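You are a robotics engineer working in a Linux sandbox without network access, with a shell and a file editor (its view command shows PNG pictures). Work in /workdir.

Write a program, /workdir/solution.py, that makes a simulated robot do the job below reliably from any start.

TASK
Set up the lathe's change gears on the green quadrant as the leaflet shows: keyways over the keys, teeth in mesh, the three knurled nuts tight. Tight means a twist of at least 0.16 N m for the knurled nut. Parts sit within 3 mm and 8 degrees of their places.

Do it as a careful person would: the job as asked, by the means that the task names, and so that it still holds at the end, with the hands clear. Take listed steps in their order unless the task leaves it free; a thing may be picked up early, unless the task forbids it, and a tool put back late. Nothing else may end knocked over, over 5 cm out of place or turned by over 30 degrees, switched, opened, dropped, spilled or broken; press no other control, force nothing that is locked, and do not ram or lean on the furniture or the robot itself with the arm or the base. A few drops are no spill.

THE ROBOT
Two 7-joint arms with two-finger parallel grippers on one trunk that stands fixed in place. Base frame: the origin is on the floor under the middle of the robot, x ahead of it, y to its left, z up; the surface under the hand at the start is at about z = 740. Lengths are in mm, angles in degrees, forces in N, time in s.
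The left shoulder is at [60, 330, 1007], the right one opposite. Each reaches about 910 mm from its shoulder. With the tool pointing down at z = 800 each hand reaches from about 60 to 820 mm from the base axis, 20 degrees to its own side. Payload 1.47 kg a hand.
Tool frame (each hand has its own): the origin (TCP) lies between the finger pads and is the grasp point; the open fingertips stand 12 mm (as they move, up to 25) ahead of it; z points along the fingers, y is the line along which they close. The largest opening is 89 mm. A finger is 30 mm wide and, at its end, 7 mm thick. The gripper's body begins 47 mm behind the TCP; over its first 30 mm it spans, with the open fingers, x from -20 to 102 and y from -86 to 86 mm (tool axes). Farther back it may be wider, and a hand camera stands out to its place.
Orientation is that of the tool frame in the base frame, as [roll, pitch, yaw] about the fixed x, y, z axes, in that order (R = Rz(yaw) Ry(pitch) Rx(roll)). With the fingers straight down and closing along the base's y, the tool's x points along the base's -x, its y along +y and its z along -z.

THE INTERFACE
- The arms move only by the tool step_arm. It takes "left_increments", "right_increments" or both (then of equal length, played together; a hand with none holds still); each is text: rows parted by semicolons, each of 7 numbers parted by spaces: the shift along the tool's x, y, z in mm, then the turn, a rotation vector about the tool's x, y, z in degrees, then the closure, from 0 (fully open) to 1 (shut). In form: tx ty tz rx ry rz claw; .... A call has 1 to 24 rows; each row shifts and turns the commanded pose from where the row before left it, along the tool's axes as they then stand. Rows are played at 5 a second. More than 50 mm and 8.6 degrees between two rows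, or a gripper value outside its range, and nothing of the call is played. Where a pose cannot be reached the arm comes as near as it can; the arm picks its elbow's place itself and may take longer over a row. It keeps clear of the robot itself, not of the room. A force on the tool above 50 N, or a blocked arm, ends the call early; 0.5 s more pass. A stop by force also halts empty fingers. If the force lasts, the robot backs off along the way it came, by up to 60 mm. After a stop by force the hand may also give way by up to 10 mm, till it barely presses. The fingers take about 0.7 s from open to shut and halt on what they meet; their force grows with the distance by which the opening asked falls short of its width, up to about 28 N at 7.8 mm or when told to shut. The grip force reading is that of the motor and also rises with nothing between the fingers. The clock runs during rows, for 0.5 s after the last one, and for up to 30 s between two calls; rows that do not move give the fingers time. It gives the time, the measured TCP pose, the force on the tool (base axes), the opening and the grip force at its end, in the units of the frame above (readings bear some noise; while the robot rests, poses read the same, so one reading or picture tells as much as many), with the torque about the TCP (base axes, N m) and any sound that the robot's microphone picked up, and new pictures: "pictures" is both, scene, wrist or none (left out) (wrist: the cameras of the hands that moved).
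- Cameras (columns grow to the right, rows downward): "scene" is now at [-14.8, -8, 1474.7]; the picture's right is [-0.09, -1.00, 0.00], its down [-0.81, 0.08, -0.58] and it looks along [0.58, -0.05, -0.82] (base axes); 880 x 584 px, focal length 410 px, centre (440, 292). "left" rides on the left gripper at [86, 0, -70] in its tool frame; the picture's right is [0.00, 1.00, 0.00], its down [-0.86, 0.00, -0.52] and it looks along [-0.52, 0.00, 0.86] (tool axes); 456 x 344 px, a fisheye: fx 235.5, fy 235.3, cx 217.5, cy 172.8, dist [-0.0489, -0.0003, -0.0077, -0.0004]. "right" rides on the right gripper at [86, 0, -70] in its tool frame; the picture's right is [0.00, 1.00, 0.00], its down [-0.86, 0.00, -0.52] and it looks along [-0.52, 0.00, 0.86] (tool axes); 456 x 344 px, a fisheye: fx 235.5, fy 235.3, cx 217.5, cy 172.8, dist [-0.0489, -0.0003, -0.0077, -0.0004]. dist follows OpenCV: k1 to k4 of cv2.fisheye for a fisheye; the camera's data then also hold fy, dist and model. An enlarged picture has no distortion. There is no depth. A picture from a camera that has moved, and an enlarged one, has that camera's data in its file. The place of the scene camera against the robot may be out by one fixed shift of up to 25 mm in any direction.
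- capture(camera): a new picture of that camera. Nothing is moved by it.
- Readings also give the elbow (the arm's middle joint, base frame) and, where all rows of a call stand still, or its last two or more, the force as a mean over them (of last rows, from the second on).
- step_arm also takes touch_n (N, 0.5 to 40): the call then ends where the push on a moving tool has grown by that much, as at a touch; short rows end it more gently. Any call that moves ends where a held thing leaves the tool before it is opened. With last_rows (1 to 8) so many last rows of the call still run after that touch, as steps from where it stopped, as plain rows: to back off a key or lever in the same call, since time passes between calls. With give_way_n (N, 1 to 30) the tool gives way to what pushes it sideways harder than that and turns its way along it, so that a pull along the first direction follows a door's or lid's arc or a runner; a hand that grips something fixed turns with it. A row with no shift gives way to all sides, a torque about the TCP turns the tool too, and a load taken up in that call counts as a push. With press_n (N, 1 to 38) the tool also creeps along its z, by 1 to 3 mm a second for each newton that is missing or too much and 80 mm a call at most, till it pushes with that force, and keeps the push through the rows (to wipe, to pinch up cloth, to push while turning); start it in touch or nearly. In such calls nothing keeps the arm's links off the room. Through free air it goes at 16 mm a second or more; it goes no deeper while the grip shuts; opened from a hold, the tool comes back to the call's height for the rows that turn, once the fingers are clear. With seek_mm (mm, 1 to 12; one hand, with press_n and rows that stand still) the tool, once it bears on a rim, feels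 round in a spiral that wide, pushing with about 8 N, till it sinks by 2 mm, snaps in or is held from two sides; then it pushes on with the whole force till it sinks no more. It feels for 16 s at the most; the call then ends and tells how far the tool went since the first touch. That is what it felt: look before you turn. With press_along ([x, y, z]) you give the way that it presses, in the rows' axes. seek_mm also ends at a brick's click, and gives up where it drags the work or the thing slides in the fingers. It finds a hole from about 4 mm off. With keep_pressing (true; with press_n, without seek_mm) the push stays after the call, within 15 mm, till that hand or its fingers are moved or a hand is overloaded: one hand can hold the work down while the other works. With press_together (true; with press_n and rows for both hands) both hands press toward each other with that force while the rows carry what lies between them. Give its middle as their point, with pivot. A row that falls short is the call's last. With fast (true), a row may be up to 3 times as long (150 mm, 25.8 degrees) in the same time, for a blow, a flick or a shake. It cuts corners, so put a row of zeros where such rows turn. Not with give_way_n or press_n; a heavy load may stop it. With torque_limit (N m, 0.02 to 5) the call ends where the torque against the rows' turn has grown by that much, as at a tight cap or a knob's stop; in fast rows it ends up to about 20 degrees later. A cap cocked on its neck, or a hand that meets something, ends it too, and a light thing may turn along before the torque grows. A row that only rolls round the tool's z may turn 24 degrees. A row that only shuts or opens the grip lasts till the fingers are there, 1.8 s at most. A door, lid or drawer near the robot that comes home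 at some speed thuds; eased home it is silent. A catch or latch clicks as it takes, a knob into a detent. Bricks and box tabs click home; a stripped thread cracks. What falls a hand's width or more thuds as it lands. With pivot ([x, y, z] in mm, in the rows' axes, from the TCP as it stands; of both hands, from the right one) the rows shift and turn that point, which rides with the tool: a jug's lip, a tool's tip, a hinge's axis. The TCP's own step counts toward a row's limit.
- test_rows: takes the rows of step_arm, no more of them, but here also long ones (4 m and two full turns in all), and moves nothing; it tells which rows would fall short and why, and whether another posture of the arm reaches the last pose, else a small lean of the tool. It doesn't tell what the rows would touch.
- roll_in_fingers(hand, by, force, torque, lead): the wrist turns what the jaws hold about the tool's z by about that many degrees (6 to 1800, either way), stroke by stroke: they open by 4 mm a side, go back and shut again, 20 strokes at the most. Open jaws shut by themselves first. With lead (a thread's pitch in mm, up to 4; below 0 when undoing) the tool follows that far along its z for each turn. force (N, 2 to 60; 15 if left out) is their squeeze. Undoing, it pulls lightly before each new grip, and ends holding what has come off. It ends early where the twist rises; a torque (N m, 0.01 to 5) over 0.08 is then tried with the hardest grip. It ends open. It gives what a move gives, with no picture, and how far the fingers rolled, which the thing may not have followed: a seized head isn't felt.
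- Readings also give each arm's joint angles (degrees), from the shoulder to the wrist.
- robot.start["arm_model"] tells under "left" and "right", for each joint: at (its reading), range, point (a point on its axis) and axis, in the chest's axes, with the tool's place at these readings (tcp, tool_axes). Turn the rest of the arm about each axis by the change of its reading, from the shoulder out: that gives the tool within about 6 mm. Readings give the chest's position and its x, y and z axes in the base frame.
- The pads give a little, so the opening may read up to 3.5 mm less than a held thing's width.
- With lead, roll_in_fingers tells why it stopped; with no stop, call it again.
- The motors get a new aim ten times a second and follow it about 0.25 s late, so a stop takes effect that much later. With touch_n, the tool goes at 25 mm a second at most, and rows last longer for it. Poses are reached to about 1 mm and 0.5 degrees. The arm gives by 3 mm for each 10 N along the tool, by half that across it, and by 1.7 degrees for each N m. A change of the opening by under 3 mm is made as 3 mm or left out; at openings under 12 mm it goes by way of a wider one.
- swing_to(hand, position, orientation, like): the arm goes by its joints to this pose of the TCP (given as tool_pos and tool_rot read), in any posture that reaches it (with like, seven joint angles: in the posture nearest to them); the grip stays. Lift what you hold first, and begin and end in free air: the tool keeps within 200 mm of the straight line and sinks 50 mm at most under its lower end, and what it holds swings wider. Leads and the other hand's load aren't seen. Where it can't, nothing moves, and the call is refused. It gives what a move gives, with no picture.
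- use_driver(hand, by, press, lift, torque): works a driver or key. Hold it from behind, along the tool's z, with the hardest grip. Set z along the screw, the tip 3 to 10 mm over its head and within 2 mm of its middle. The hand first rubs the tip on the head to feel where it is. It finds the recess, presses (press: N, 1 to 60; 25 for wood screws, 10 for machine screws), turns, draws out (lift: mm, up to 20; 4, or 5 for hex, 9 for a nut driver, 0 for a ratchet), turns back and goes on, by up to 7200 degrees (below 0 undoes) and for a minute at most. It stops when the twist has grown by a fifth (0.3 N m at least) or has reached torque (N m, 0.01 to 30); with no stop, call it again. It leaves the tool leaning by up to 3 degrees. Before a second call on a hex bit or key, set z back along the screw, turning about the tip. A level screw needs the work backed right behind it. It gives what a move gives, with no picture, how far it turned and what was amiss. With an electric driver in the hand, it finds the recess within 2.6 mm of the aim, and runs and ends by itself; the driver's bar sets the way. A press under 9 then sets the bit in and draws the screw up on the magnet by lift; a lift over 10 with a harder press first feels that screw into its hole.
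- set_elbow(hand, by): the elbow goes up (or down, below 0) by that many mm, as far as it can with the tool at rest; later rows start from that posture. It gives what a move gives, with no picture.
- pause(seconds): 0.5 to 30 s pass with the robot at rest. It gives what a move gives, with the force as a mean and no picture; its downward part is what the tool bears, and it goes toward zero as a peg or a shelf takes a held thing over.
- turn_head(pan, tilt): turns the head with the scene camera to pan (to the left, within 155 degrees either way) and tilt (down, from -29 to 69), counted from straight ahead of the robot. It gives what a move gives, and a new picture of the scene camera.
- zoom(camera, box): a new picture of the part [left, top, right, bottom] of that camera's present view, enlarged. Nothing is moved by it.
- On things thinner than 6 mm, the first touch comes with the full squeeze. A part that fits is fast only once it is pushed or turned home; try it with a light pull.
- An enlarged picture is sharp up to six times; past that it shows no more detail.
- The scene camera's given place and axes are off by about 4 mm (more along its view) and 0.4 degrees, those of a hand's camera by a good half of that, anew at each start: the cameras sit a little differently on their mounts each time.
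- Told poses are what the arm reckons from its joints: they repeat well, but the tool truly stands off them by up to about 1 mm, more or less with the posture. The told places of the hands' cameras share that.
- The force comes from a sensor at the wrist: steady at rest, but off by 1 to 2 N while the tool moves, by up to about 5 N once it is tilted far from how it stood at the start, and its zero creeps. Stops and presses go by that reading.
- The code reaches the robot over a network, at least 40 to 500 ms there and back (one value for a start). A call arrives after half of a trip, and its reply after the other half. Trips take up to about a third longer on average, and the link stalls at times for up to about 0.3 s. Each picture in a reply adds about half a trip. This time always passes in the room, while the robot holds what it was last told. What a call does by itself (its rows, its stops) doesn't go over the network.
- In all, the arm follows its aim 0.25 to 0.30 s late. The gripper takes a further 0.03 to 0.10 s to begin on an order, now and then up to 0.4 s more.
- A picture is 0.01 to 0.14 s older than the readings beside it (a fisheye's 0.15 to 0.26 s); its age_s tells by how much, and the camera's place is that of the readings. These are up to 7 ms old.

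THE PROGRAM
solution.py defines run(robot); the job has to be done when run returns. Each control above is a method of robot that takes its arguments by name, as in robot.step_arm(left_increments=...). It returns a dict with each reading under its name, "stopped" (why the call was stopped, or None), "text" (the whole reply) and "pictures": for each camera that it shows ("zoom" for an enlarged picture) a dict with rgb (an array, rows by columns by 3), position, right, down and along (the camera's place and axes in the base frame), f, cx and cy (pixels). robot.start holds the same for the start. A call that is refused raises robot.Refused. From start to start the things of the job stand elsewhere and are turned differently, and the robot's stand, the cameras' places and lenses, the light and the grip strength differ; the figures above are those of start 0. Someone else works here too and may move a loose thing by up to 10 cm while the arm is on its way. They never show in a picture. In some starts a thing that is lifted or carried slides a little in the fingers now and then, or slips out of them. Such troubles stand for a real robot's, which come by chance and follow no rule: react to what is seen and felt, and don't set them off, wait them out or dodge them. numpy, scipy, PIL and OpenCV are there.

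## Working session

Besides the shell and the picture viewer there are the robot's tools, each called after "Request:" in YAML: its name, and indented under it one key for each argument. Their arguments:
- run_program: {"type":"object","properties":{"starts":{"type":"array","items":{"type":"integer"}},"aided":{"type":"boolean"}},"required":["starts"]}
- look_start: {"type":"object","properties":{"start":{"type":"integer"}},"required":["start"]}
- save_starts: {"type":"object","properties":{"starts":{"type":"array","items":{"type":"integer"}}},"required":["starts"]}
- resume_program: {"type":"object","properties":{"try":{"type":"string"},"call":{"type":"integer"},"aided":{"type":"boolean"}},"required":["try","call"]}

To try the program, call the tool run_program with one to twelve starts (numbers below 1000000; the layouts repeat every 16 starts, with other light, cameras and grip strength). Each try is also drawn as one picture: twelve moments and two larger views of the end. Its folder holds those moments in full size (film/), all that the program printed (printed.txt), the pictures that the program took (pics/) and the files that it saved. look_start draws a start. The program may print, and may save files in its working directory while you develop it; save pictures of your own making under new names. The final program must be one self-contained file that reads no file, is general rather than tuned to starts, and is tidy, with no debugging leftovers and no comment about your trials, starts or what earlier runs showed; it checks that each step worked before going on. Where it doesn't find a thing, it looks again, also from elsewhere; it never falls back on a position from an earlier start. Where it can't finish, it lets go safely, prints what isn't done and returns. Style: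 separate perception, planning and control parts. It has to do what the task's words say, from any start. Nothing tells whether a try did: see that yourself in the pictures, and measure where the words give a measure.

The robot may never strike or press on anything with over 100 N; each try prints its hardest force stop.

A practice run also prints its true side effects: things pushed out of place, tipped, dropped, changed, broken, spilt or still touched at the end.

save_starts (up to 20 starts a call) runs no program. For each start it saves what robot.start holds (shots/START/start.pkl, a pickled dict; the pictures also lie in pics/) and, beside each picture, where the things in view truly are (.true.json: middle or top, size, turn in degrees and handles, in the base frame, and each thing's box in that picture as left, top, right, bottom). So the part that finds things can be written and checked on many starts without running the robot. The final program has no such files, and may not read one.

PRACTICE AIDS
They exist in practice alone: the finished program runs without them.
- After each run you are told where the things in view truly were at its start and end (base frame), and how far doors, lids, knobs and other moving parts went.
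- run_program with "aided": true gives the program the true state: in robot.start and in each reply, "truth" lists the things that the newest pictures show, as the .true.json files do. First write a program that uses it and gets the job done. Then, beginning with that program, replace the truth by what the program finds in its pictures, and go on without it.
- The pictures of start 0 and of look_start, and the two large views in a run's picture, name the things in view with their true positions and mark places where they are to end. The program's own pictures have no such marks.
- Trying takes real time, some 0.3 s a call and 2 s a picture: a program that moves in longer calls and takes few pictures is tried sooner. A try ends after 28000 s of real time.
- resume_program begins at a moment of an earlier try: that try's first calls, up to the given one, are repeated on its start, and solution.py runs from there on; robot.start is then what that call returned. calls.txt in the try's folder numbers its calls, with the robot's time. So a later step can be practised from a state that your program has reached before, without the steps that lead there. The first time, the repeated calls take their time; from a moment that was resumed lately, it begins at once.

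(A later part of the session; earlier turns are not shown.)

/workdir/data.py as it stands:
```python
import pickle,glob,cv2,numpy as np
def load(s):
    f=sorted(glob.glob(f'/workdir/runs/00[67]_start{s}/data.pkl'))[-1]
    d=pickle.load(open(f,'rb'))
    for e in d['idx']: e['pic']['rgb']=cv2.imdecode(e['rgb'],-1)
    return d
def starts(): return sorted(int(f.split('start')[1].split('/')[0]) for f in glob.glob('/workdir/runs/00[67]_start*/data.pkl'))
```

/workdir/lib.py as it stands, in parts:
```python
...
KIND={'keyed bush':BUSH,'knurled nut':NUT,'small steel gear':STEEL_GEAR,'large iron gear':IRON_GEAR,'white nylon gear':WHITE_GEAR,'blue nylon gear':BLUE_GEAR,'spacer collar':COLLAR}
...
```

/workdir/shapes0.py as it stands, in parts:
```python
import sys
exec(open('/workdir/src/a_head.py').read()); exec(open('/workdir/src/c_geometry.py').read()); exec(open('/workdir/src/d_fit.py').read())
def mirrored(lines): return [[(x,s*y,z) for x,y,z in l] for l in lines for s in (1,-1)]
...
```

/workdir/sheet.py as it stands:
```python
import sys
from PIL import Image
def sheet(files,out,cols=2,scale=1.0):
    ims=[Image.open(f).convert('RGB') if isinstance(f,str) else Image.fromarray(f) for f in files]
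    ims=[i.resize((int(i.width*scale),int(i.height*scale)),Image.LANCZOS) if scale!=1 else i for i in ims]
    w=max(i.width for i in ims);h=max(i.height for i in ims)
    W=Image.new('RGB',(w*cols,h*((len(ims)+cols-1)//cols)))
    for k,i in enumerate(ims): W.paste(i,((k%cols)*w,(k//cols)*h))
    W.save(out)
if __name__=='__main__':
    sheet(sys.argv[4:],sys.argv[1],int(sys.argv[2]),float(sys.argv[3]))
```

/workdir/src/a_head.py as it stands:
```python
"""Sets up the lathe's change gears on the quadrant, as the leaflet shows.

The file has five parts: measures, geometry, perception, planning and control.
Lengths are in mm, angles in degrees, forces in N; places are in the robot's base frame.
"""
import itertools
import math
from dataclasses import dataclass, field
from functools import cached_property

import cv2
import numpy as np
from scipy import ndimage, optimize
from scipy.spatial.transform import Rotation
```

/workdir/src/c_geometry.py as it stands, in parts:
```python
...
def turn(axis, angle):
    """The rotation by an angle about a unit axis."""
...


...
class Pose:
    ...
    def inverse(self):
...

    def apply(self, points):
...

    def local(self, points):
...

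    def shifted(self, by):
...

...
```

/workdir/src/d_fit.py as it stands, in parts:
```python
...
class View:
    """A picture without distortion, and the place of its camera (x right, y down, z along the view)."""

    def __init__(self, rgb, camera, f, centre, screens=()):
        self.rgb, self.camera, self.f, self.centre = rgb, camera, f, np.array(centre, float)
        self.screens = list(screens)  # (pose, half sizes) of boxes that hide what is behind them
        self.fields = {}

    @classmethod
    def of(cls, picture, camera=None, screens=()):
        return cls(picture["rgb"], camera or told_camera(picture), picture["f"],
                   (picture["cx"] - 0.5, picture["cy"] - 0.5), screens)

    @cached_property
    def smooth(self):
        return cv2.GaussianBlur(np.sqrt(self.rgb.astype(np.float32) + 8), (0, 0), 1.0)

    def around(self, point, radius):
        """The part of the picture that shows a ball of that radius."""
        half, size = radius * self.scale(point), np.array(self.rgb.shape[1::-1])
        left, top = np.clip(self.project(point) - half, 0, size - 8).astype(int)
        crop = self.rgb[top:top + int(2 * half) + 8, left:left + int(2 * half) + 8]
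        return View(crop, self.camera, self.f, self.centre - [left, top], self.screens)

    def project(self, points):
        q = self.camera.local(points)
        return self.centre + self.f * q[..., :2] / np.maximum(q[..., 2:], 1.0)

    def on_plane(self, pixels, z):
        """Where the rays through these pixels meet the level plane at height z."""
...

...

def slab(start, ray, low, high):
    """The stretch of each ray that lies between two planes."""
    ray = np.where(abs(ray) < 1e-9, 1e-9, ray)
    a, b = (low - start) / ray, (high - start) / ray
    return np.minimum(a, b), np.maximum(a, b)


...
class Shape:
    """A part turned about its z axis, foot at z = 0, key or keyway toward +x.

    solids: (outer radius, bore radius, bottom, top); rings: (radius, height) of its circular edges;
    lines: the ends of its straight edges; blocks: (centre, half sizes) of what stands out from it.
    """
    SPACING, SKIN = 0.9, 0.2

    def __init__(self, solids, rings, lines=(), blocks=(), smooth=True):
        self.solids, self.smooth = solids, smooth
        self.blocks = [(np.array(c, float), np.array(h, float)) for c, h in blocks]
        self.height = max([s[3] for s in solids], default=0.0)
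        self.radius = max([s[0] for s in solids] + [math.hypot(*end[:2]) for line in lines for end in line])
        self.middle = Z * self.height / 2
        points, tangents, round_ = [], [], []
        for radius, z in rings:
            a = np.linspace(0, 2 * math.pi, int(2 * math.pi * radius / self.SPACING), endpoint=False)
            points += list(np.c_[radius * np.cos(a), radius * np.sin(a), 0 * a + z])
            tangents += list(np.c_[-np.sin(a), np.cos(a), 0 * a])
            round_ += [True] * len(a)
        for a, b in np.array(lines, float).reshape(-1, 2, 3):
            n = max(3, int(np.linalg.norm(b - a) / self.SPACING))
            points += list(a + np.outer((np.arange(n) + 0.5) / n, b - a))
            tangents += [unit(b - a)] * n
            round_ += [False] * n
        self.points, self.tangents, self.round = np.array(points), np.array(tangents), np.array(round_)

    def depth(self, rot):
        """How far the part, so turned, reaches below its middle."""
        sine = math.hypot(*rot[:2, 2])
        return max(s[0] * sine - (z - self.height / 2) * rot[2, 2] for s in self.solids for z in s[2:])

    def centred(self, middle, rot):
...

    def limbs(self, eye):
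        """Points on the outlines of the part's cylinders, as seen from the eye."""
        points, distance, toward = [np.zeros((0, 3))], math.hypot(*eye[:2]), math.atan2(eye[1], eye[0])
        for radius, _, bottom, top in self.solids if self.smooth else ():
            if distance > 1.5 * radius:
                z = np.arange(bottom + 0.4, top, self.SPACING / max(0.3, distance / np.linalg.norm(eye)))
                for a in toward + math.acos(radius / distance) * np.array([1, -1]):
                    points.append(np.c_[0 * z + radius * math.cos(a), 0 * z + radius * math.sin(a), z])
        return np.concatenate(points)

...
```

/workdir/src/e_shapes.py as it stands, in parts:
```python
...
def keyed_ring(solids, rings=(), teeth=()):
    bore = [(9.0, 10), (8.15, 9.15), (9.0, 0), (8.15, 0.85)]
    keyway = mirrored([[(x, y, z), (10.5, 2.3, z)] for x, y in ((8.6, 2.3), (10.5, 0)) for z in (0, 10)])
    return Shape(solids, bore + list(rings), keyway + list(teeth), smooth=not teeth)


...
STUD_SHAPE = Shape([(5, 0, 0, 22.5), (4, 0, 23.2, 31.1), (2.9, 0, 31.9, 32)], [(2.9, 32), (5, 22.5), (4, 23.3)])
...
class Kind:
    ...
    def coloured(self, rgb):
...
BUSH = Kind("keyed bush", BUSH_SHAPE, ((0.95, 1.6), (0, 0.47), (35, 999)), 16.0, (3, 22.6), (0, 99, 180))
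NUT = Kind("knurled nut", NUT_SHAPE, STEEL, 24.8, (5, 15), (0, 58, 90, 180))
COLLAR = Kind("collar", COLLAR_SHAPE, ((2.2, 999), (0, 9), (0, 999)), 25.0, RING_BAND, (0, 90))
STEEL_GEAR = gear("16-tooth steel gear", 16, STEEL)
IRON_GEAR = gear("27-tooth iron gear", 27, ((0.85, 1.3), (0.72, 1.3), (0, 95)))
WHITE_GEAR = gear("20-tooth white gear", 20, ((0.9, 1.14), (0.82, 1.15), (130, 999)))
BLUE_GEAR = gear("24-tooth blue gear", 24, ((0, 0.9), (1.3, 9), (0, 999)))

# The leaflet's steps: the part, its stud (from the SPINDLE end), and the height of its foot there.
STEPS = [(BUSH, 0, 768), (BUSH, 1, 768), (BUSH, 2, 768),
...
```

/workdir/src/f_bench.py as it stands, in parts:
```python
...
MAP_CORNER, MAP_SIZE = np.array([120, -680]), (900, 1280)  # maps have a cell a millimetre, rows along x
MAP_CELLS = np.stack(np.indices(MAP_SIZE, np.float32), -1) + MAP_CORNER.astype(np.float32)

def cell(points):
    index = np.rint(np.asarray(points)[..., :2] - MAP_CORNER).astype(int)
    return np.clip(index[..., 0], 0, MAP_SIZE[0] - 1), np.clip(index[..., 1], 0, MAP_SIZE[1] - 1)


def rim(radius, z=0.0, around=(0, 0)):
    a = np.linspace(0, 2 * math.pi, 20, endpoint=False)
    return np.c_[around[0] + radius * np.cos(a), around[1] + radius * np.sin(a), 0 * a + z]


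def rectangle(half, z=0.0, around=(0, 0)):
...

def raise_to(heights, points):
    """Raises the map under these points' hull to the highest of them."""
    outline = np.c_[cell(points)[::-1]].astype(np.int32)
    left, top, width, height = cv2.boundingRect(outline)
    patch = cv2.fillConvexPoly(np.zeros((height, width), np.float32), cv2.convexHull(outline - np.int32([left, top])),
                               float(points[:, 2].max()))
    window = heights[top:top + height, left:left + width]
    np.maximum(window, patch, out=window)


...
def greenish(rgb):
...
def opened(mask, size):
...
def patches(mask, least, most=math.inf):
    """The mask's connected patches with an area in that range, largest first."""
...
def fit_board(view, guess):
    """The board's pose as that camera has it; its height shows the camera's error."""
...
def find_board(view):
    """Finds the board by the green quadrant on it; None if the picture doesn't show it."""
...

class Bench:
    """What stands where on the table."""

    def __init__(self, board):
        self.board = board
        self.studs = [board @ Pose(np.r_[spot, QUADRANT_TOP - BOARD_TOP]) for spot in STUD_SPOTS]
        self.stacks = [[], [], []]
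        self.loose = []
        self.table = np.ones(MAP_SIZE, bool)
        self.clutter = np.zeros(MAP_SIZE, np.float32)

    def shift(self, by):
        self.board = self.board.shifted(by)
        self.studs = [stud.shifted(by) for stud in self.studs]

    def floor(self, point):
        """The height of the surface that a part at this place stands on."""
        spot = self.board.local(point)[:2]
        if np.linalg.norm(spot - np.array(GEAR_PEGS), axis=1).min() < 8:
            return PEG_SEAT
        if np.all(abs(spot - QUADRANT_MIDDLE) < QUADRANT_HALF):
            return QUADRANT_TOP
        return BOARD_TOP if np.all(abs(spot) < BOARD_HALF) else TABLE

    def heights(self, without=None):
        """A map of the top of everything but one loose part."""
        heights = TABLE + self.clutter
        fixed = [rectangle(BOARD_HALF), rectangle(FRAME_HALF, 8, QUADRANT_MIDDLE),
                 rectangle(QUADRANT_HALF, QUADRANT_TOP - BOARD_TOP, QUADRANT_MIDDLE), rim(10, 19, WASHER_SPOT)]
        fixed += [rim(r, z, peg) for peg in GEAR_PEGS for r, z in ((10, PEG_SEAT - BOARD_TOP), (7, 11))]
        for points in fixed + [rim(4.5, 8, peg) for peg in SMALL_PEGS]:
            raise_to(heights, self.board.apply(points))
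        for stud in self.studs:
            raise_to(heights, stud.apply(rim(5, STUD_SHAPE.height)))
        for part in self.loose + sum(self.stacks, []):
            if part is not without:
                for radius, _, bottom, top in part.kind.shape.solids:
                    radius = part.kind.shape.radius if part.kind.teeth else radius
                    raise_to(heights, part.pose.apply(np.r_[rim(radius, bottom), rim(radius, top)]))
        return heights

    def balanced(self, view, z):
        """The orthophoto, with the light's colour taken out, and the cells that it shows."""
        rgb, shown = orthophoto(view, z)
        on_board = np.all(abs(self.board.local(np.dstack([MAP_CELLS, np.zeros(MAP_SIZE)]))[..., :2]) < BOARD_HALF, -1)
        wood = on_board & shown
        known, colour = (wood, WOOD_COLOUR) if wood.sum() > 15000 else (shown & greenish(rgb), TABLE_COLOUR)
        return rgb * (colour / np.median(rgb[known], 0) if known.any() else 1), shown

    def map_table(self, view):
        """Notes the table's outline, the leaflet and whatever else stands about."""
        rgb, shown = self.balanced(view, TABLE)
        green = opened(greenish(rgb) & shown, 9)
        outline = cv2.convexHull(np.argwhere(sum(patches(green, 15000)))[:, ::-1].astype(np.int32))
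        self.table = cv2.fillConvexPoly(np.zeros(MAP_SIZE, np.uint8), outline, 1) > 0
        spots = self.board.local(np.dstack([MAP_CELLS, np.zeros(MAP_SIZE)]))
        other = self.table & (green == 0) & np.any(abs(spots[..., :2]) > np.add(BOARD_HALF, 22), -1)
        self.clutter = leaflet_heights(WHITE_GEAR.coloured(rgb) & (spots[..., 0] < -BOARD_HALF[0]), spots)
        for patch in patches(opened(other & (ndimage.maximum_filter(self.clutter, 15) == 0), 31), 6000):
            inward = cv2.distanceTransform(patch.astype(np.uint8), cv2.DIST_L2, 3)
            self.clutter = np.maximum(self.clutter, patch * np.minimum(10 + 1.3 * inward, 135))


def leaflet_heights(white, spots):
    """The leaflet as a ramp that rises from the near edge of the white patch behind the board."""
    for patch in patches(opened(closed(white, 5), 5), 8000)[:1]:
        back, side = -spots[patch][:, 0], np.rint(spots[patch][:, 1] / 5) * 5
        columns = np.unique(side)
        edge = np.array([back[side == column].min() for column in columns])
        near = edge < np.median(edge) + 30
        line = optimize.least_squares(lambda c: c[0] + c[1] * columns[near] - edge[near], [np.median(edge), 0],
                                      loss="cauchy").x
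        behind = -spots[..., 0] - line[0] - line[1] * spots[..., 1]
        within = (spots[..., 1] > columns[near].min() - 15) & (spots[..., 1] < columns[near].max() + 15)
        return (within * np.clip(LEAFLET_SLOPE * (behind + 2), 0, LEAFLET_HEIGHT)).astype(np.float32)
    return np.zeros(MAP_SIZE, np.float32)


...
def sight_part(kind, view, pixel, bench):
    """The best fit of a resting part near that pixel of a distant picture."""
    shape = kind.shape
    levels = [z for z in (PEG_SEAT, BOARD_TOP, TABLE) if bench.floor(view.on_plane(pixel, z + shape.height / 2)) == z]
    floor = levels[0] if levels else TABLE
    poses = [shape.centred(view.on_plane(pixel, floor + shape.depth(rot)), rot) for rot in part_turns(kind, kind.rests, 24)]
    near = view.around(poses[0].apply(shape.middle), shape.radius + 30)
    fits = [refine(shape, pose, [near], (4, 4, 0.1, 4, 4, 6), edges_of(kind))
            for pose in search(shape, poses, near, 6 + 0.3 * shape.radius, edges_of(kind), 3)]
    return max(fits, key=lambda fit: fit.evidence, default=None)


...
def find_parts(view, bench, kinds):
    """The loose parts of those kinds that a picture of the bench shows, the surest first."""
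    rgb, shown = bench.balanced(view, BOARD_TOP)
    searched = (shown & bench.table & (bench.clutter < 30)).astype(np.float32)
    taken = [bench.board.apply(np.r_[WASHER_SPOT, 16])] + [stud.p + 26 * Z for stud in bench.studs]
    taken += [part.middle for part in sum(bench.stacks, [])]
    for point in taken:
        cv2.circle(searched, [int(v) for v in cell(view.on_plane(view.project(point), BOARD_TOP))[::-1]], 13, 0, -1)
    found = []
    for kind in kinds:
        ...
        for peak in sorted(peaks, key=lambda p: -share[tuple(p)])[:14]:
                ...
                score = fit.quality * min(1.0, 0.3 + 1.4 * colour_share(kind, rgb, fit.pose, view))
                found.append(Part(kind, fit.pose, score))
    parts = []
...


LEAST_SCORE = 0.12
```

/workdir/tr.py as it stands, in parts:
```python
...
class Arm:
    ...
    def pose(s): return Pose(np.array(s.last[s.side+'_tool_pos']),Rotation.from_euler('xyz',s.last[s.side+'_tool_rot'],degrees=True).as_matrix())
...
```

```bash
cd /workdir; python3 - <<'E'
import re
def sub(f,a,b):
    s=open(f).read(); assert s.count(a)==1,(f,a,s.count(a)); open(f,'w').write(s.replace(a,b))
sub('src/a_head.py','import cached_property','import cached_property, lru_cache')
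f='src/d_fit.py'
sub(f,'''    lines: the ends of its straight edges; blocks: (centre, half sizes) of what stands out from it.
''','''    lines: the ends of its straight edges; blocks: (centre, half sizes) of what stands out from it;
    smooth: those of the solids whose outlines show.
''')
sub(f,'''blocks=(), smooth=True):
        self.solids, self.smooth = solids, smooth
''','''blocks=(), smooth=None):
        self.solids, self.smooth = solids, solids if smooth is None else smooth
        self.rings, self.lines = rings, np.array(lines, float).reshape(-1, 2, 3)
''')
sub(f,'for a, b in np.array(lines, float).reshape(-1, 2, 3):','for a, b in self.lines:')
sub(f,'in self.solids if self.smooth else ():','in self.smooth:')
sub(f,'''    def depth(self, rot):''','''    @classmethod
    def stacked(cls, layers):
        """One shape made of several on the same axis; layers: each shape and the height of its foot."""
        return cls([(r, bore, low + z, high + z) for shape, z in layers for r, bore, low, high in shape.solids],
                   [(r, height + z) for shape, z in layers for r, height in shape.rings],
                   [line + z * Z for shape, z in layers for line in shape.lines],
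                   [(centre + z * Z, half) for shape, z in layers for centre, half in shape.blocks],
                   [(r, bore, low + z, high + z) for shape, z in layers for r, bore, low, high in shape.smooth])

    def depth(self, rot):''')
sub(f,'''    def project(self, points):''','''    def moved(self, by):
        """The same picture, with its camera's place put through that pose."""
        return View(self.rgb, by @ self.camera, self.f, self.centre, [(by @ box, half) for box, half in self.screens])

    def project(self, points):''')
sub(f,'''def slab(start''','''def stitch(whole, tiles, enlargement=4.5):
    """One sharp view, made of a picture and of enlarged parts of it."""
    base = cv2.resize(whole.rgb, None, fx=enlargement, fy=enlargement, interpolation=cv2.INTER_CUBIC)
    view = View(base.copy(), whole.camera, whole.f * enlargement, (whole.centre + 0.5) * enlargement - 0.5)
    for tile in tiles:
        scale = view.f / tile.f
        warp = np.c_[scale * np.eye(2), view.centre - scale * tile.centre]
        beneath = cv2.warpAffine(base, warp, tile.rgb.shape[1::-1], flags=cv2.WARP_INVERSE_MAP)
        matched = np.clip(tile.rgb * (beneath.mean((0, 1)) / tile.rgb.mean((0, 1))), 0, 255).astype(np.uint8)
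        cv2.warpAffine(matched, warp, base.shape[1::-1], view.rgb, cv2.INTER_LINEAR, cv2.BORDER_TRANSPARENT)
    return view


def slab(start''')
f='src/e_shapes.py'
sub(f,'smooth=not teeth','smooth=[] if teeth else None')
s=open(f).read(); i=s.index("# The leaflet's steps")
s=s[:i]+'''
@dataclass(frozen=True)
class Step:
    kind: Kind
    stud: int    # counted from the SPINDLE end
    foot: float  # the height of the part's foot there

    def __str__(self):
        return f"{self.kind.name} on stud {self.stud + 1}"


STEPS = [Step(BUSH, 0, 768), Step(BUSH, 1, 768), Step(BUSH, 2, 768),
         Step(STEEL_GEAR, 0, 771), Step(COLLAR, 2, 771),
         Step(IRON_GEAR, 1, 771),
         Step(COLLAR, 0, 781), Step(WHITE_GEAR, 1, 781),
         Step(BLUE_GEAR, 2, 781),
         Step(NUT, 0, 792), Step(NUT, 1, 792), Step(NUT, 2, 792)]


@lru_cache(None)
def stack_shape(steps):
    """A stud with the parts of those steps on it."""
    return Shape.stacked([(STUD_SHAPE, 0)] + [(step.kind.shape, step.foot - QUADRANT_TOP) for step in steps])


@dataclass(eq=False)
class Part:
    kind: Kind
    pose: Pose
    score: float = 1.0  # how sure it is that the part is there
    doubt: float = 0.0  # how far it may be from its pose

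    @property
    def middle(self):
        return self.pose.apply(self.kind.shape.middle)

    @property
    def upright(self):
        return self.pose.tilt < 6

    def moved(self, by):
        return Part(self.kind, by @ self.pose, self.score, self.doubt)

    def outline(self):
        """For each of the part's solids, points on the rims of its two ends."""
        shape = self.kind.shape
        return [self.pose.apply(np.r_[rim(radius + self.doubt, bottom), rim(radius + self.doubt, top)])
                for radius, _, bottom, top in ([(shape.radius, 0, 0, shape.height)] if self.kind.teeth else shape.solids)]
'''
open(f,'w').write(s)
f='src/f_bench.py'
s=open(f).read()
a=s.index('def rim('); b=s.index('def raise_to')
open('src/c_geometry.py','a').write('\n\n'+s[a:b].rstrip()+'\n'); s=s[:a]+s[b:]
a=s.index('class Bench'); b=s.index('    def balanced')
s=s[:a]+'''class Bench:
    """What stands where on the table."""

    def __init__(self, board):
        self.place_board(board)
        self.done = []   # the steps whose parts are on their studs
        self.loose = []  # the other parts
        self.table = np.ones(MAP_SIZE, bool)
        self.leaflet = self.clutter = np.zeros(MAP_SIZE, np.float32)

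    def place_board(self, board):
        """A stud's pose is at its foot, and turns with the key of its bush."""
        self.board = board
        self.studs = [board @ Pose(np.r_[spot, QUADRANT_TOP - BOARD_TOP]) for spot in STUD_SPOTS]

    def place_stud(self, index, pose):
        """Notes where a stud was seen; the quadrant has play in its frame, and the others move with it."""
        self.studs = [stud.shifted(pose.p - self.studs[index].p) for stud in self.studs]
        self.studs[index] = pose

    def seat(self, step):
        return self.studs[step.stud].shifted((step.foot - QUADRANT_TOP) * Z)

    def stack(self, index):
        return stack_shape(tuple(step for step in self.done if step.stud == index))

    def stacks(self, but=None):
        return [(self.stack(k), stud) for k, stud in enumerate(self.studs) if k != but]

    def peg_under(self, point, within=8):
        """The board's spot of the gear peg at this place, or None."""
        spot = self.board.local(point)[:2]
        return next((np.r_[peg, 0] for peg in GEAR_PEGS if np.linalg.norm(spot - peg) < within), None)

    def floor(self, point):
        """The height of the surface that a part at this place stands on."""
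        spot = self.board.local(point)[:2]
        if self.peg_under(point) is not None:
            return PEG_SEAT
        if np.all(abs(spot - QUADRANT_MIDDLE) < QUADRANT_HALF):
            return QUADRANT_TOP
        return BOARD_TOP if np.all(abs(spot) < BOARD_HALF) else TABLE

    def floors(self, point, within):
        return sorted({self.floor(p) for p in [point, *rim(within / 2, 0, point), *rim(within, 0, point)]})

    def heights(self, without=None):
        """A map of the top of everything but one loose part."""
        heights = TABLE + np.maximum(self.leaflet, self.clutter)
        fixed = [rectangle(BOARD_HALF), rectangle(FRAME_HALF, 8, QUADRANT_MIDDLE),
                 rectangle(QUADRANT_HALF, QUADRANT_TOP - BOARD_TOP, QUADRANT_MIDDLE), rim(10, 19, WASHER_SPOT)]
        fixed += [rim(r, z, peg) for peg in GEAR_PEGS for r, z in ((10, PEG_SEAT - BOARD_TOP), (7, 11))]
        outlines = [self.board.apply(points) for points in fixed + [rim(4.5, 8, peg) for peg in SMALL_PEGS]]
        outlines += [stud.apply(rim(5, STUD_SHAPE.height)) for stud in self.studs]
        for part in self.loose + [Part(step.kind, self.seat(step)) for step in self.done]:
            outlines += part.outline() if part is not without else []
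        for points in outlines:
            raise_to(heights, points)
        return heights

'''+s[b:]
a=s.index('        green = opened(greenish(rgb) & shown, 9)'); b=s.index('def leaflet_heights')
s=s[:a]+'''        green = opened(greenish(rgb) & shown, 9)
        known = np.r_[np.argwhere(patches(green, 0)[0]), np.c_[cell(self.board.apply(rectangle(BOARD_HALF)))]]
        outline = cv2.convexHull(known[:, ::-1].astype(np.int32))
        self.table = cv2.fillConvexPoly(np.zeros(MAP_SIZE, np.uint8), outline, 1) > 0
        spots = self.board.local(np.dstack([MAP_CELLS, np.zeros(MAP_SIZE)]))
        self.leaflet = leaflet_heights(WHITE_GEAR.coloured(rgb) & (spots[..., 0] < -BOARD_HALF[0]), spots)
        other = self.table & (green == 0) & np.any(abs(spots[..., :2]) > np.add(BOARD_HALF, 22), -1)
        self.clutter = np.zeros(MAP_SIZE, np.float32)
        for patch in patches(opened(other & (ndimage.maximum_filter(self.leaflet, 15) == 0), 41), 3000):
            inward = cv2.distanceTransform(patch.astype(np.uint8), cv2.DIST_L2, 3)
            self.clutter = np.maximum(self.clutter, patch * np.minimum(10 + 1.3 * inward, 135))


'''+s[b:]
a=s.index('    levels = [z for z in (PEG_SEAT'); b=s.index('    poses = [shape.centred(view.on_plane(pixel, floor')
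s=s[:a]+'''    floors = [z for z in (PEG_SEAT, QUADRANT_TOP, BOARD_TOP)[not kind.is_ring:]
              if z in bench.floors(view.on_plane(pixel, z + shape.height / 2), 8 if z == PEG_SEAT else 0)]
    floor = floors[0] if floors else TABLE
'''+s[b:]
s=s.replace('''(shown & bench.table & (bench.clutter < 30)).astype(np.float32)''','''(shown & bench.table & (bench.clutter < 30) & (ndimage.maximum_filter(bench.leaflet, 9) == 0)).astype(np.float32)''')
s=s.replace('''    taken += [part.middle for part in sum(bench.stacks, [])]
''','''    taken += [bench.seat(step).apply(step.kind.shape.middle) for step in bench.done]
''').replace('found.append(Part(kind, fit.pose, score))','found.append(Part(kind, fit.pose, score, SURVEY_DOUBT))').replace('''

LEAST_SCORE = 0.12
''','').replace('''

def cell(points)''','''LEAST_SCORE, SURVEY_DOUBT = 0.15, 3.0


def cell(points)''')
open(f,'w').write(s)
E
cat > t9.py <<'E'
exec(open('lib.py').read())
from data import *
from sheet import sheet
ims=[]
for s in starts():
    d=load(s); v,w=mosaic(d); q=np.array([t for t in d['truth'] if t['name']=='gear quadrant'][0]['centre']); t0=time.time()
    b=find_board(w); f=fit_board(v,b); true=Pose(np.array([q[0]+25,q[1],754]),turn(Z,180)); v=v.moved(true@f.pose.inverse()); B=Bench(true)
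    B.map_table(v); t1=time.time(); B.loose=find_parts(v,B,list(KIND.values())); out=[];bad=[]
    T=[t for t in d['truth'] if t['name'] in KIND]
    for p in B.loose:
        m=[t for t in T if KIND[t['name']] is p.kind and np.linalg.norm(p.middle-t['centre'])<22]
        if m: T.remove(m[0]); out.append('%s%.0f e%.0f%s'%(p.kind.name[:2],100*p.score,np.linalg.norm(p.middle-m[0]['centre']),'' if abs(p.pose.tilt-m[0]['tilt'])<15 else ' TILT%.0f/%d'%(p.pose.tilt,m[0]['tilt'])))
        else: bad.append('%s %.2f %s'%(p.kind.name[:2],p.score,B.board.local(p.middle)[:2].round()))
    print(s,'t %.1f %.1f'%(t1-t0,time.time()-t1),'|'.join(out),'\n    FALSE',bad,'MISSED',[(t['name'],t['centre']) for t in T])
    ims.append((cv2.applyColorMap(np.clip((B.heights()-740)*2.4+10*B.table,0,255).astype(np.uint8),cv2.COLORMAP_TURBO))[::-1,::-1,::-1])
sheet(ims[:6],'my/a.png',3,0.3)
E
cat >> lib.py <<'E'
def mosaic(d):
    w=View.of([e for e in d['idx'] if e['tag']=='scene'][0]['pic']); return stitch(w,[View.of(e['pic']) for e in d['idx'] if e['tag']=='tile']),w
E
python3 t9.py
```

```text
18 t 1.2 3.8 kn73 e1|kn69 e1|ke66 e0|kn63 e1|co62 e1|co61 e1|ke59 e18|ke56 e1|1646 e1|2040 e1|2739 e1|2438 e1 
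    FALSE ['kn 0.21 [-140. -204.]', 'ke 0.20 [109. 349.]', 'ke 0.20 [ 89. 321.]', 'ke 0.20 [ 35. 332.]', 'ke 0.19 [ 40. 484.]', 'kn 0.18 [-150. -189.]', '16 0.18 [-136.   48.]', '16 0.18 [-136. -112.]', '16 0.17 [-137.  172.]', '16 0.17 [-137.  115.]', '20 0.16 [-137.   -9.]'] MISSED []
19 t 1.0 3.9 kn66 e1|kn65 e1|ke65 e1|co61 e1|ke60 e0|co60 e1|ke59 e1|kn54 e1|1645 e1|2041 e1|2739 e1|2439 e1 
    FALSE ['kn 0.23 [-160.  197.]', 'ke 0.23 [ 35. 332.]', 'ke 0.23 [67. 27.]', 'kn 0.21 [-150. -129.]', 'kn 0.20 [-157.   78.]', 'kn 0.19 [-152.  -54.]', 'kn 0.19 [-165.   17.]', 'ke 0.18 [ 39. 484.]', 'kn 0.18 [-160. -173.]', 'kn 0.18 [-164. -108.]', 'kn 0.18 [-157.  106.]', 'kn 0.18 [-153.  -31.]', '16 0.17 [-156.  165.]', 'ke 0.16 [110. 349.]'] MISSED []
23 t 1.0 3.5 ke72 e0|kn70 e1|ke66 e0|kn63 e5 TILT52/19|kn62 e1|co60 e1|co60 e1|ke59 e1|2047 e1|1647 e1|2441 e1|2740 e1 
    FALSE ['ke 0.30 [ 89. 321.]', 'ke 0.23 [ 33. 333.]', 'kn 0.22 [-153. -143.]', 'kn 0.20 [-153.   33.]', 'kn 0.18 [-163. -195.]', 'kn 0.18 [-152.   14.]', 'kn 0.18 [-162.  179.]', 'ke 0.18 [101. 342.]', '16 0.18 [-149.  160.]', 'ke 0.18 [ 39. 483.]', 'kn 0.18 [ 374. -426.]', 'kn 0.17 [378. 374.]', 'kn 0.17 [-153.  -46.]', 'kn 0.17 [-152.  114.]', 'ke 0.15 [ 98. 400.]'] MISSED []
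24 t 1.0 3.6 kn73 e21|kn63 e1|co62 e1|kn61 e1|ke61 e0|co61 e1|ke55 e1|1643 e1|2042 e1|2738 e1|ke38 e1|2437 e1 
    FALSE ['kn 0.21 [-192.  187.]', 'kn 0.21 [-176.  -87.]', 'ke 0.20 [109. 350.]', 'kn 0.19 [-171.    5.]', 'kn 0.18 [-168.  -34.]', 'kn 0.18 [-176.   93.]', 'kn 0.18 [-172.   25.]', 'kn 0.18 [-179.  152.]', 'kn 0.18 [-189.   78.]', '16 0.18 [-156. -186.]', 'ke 0.18 [ 88. 319.]', 'ke 0.17 [ 35. 332.]', 'ke 0.17 [ -4. 327.]', 'ke 0.16 [110. 380.]', '20 0.15 [-160. -114.]', '20 0.15 [-175.  127.]'] MISSED []
25 t 1.0 4.1 kn62 e1|ke58 e18|kn57 e1|ke56 e1|co55 e1|co55 e1|kn50 e1|2043 e1|1643 e1|ke40 e1|2739 e1|2438 e1 
    FALSE ['kn 0.34 [-201. -221.]', 'ke 0.20 [103. 380.]', 'kn 0.20 [-187.    0.]', 'kn 0.19 [-166.  170.]', 'kn 0.19 [-187. -155.]', 'kn 0.19 [-185.   65.]', 'kn 0.18 [-175.   36.]', 'kn 0.17 [-185. -126.]', '16 0.17 [-166.  123.]', '16 0.17 [-179.  -92.]', '27 0.16 [-280.  286.]', 'kn 0.16 [-193.  -71.]', 'ke 0.16 [ 43. 329.]', '20 0.15 [-168.   87.]'] MISSED []
26 t 1.0 3.5 kn68 e1|kn67 e1|ke64 e0|ke63 e0|ke62 e0|co59 e1|co59 e1|kn58 e1|1647 e1|2046 e1|2741 e1|2440 e1 
    FALSE ['kn 0.55 [-156. -115.]', 'ke 0.22 [ 89. 321.]', 'kn 0.20 [-181.   80.]', 'ke 0.19 [ 34. 333.]', 'kn 0.19 [-166.   50.]', 'kn 0.18 [375. 343.]', 'kn 0.18 [-168. -177.]', 'ke 0.18 [109. 351.]', 'kn 0.17 [ 378. -471.]', '16 0.17 [-166.  131.]', 'kn 0.17 [-161.  -81.]', 'ke 0.17 [ -4. 327.]', 'kn 0.17 [-185.  187.]', 'ke 0.15 [ 39. 484.]'] MISSED []
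28 t 1.0 3.8 kn66 e1|ke61 e0|kn60 e1|ke59 e0|kn58 e1|co57 e1|co56 e1|ke50 e19|1643 e1|2040 e1|2738 e1|2437 e1 
    FALSE ['16 0.21 [-154.   88.]', 'kn 0.21 [-158. -142.]', 'ke 0.20 [112. 345.]', '16 0.19 [-152.  168.]', 'kn 0.19 [-165.  187.]', 'ke 0.19 [ 37. 486.]', '16 0.17 [-152.  130.]', '16 0.17 [-153.   21.]', 'kn 0.16 [-157.  -41.]', 'kn 0.16 [-173. -204.]', '27 0.16 [-258.  304.]', 'ke 0.16 [ 88. 319.]'] MISSED []
29 t 1.0 4.2 ke67 e1|kn66 e1|kn63 e1|ke61 e0|co59 e1|co56 e1|1645 e1|2045 e1|kn42 e1|2738 e1|2438 e1|ke34 e1 
    FALSE ['ke 0.24 [ 88. 321.]', 'ke 0.20 [ 32. 333.]', 'ke 0.20 [ 37. 482.]', 'ke 0.19 [112. 346.]', 'kn 0.19 [-171.   53.]', 'kn 0.19 [-179.   19.]', 'kn 0.19 [-172.  -80.]', 'kn 0.18 [-163.  -53.]', 'ke 0.18 [ -4. 326.]', 'kn 0.17 [-173. -108.]', '16 0.17 [-172.  125.]', '16 0.17 [-175.  159.]', 'kn 0.16 [-166.   -8.]', 'ke 0.16 [109. 381.]'] MISSED []
30 t 1.0 4.1 ke59 e1|ke57 e1|ke56 e1|kn55 e1|co55 e1|co54 e1|1643 e1|kn42 e1|2041 e1|2739 e1|2438 e1 
    FALSE ['kn 0.19 [-159. -124.]', 'ke 0.19 [109. 377.]', 'kn 0.19 [-170.   58.]', 'kn 0.18 [-169. -185.]', 'ke 0.17 [108. 350.]', '16 0.17 [-170.  128.]', 'kn 0.17 [-173.  105.]', '16 0.17 [-164.   11.]', '16 0.17 [-173.  169.]', 'kn 0.17 [-173. -103.]', '16 0.16 [-162.  -18.]', 'kn 0.16 [-176.  -48.]'] MISSED [('knurled nut', [501.0, -129.0, 752.0])]
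31 t 1.0 3.8 kn68 e1|kn63 e1|ke62 e1|ke61 e1|ke60 e0|co56 e1|kn55 e1|co55 e1|2044 e1|2740 e1|2439 e1 
    FALSE ['ke 0.30 [ 89. 321.]', '20 0.21 [-46. 125.]', 'ke 0.21 [ 33. 333.]', 'kn 0.18 [-171.    1.]', 'kn 0.18 [-177. -156.]', 'kn 0.16 [-164.  -74.]', '16 0.16 [-156.   46.]', 'kn 0.16 [-171.   64.]', 'ke 0.16 [ -4. 327.]', '16 0.16 [-162. -112.]', '16 0.16 [-154.  100.]', 'ke 0.16 [107. 384.]', '16 0.16 [-153.  136.]', 'kn 0.16 [-156.  158.]', '16 0.15 [-160.  -46.]', '16 0.15 [-159.  -17.]'] MISSED [('small steel gear', [660.0, -145.0, 766.0])]
```

```bash
cd /workdir; cat > t11.py <<'E'
exec(open('lib.py').read())
from data import *
from sheet import sheet
ims=[]
for s in (30,31,29,26):
    d=load(s); v,w=mosaic(d); q=np.array([t for t in d['truth'] if t['name']=='gear quadrant'][0]['centre'])
    b=find_board(w); f=fit_board(v,b); true=Pose(np.array([q[0]+25,q[1],754]),turn(Z,180)); v=v.moved(true@f.pose.inverse()); B=Bench(true)
    rgb,sh=B.balanced(v,BOARD_TOP)
    for t in d['truth']:
        if t['name'] in('knurled nut','small steel gear'):
            c=v.on_plane(v.project(np.array(t['centre'])),754); i,j=cell(c); im=rgb[i-25:i+25,j-25:j+25][::-1,::-1]
            m=NUT.coloured(im); ims+=[np.clip(im,0,255).astype(np.uint8),np.dstack([m*255]*3).astype(np.uint8)]
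            k=im[17:33,17:33].reshape(-1,3); print(s,t['name'][:7],t['tilt'],np.percentile(k[:,0]/k[:,1],[20,50,80]),np.percentile(k[:,2]/k[:,1],[20,50,80]),np.percentile(k[:,1],[20,50,80]))
sheet(ims,'my/a.png',8,3)
E
python3 t11.py
```

```text
30 small s 0 [1.02 1.32 1.35] [0.58 0.62 0.95] [ 82.58 125.29 188.88]
30 knurled 90 [0.77 0.97 1.02] [0.76 0.85 0.96] [ 71.19  74.51 198.37]
30 knurled 0 [0.77 1.03 1.05] [0.78 0.93 0.94] [ 90.17 154.71 170.85]
30 knurled 90 [1.02 1.11 1.19] [0.68 0.83 0.92] [ 81.63 109.63 137.63]
31 small s 0 [1.03 1.32 1.35] [0.61 0.63 0.93] [ 66.24 116.16 210.24]
31 knurled 0 [1.01 1.02 1.04] [0.85 0.92 0.92] [ 96.   240.   241.92]
31 knurled 180 [0.94 1.01 1.03] [0.89 0.93 0.94] [ 97.92 118.56 145.92]
31 knurled 0 [0.93 1.04 1.05] [0.77 0.93 0.94] [ 73.92 163.68 168.96]
29 small s 0 [1.02 1.28 1.34] [0.62 0.68 0.94] [ 94.61 117.6  212.21]
29 knurled 0 [0.98 1.02 1.03] [0.81 0.94 0.95] [ 72.51 217.52 223.71]
29 knurled 58 [1.01 1.03 1.06] [0.83 0.92 0.95] [ 96.38 131.31 213.98]
29 knurled 0 [0.76 1.04 1.05] [0.78 0.92 0.93] [ 78.69 157.83 165.35]
26 small s 0 [1.03 1.31 1.34] [0.62 0.66 0.94] [ 81.  107.5 204. ]
26 knurled 0 [1.02 1.03 1.2 ] [0.7  0.94 0.95] [116. 214. 222.]
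26 knurled 0 [0.94 1.08 1.08] [0.89 0.89 0.93] [ 86. 248. 249.]
26 knurled 0 [0.77 1.03 1.04] [0.81 0.93 0.94] [ 77. 166. 168.]
```

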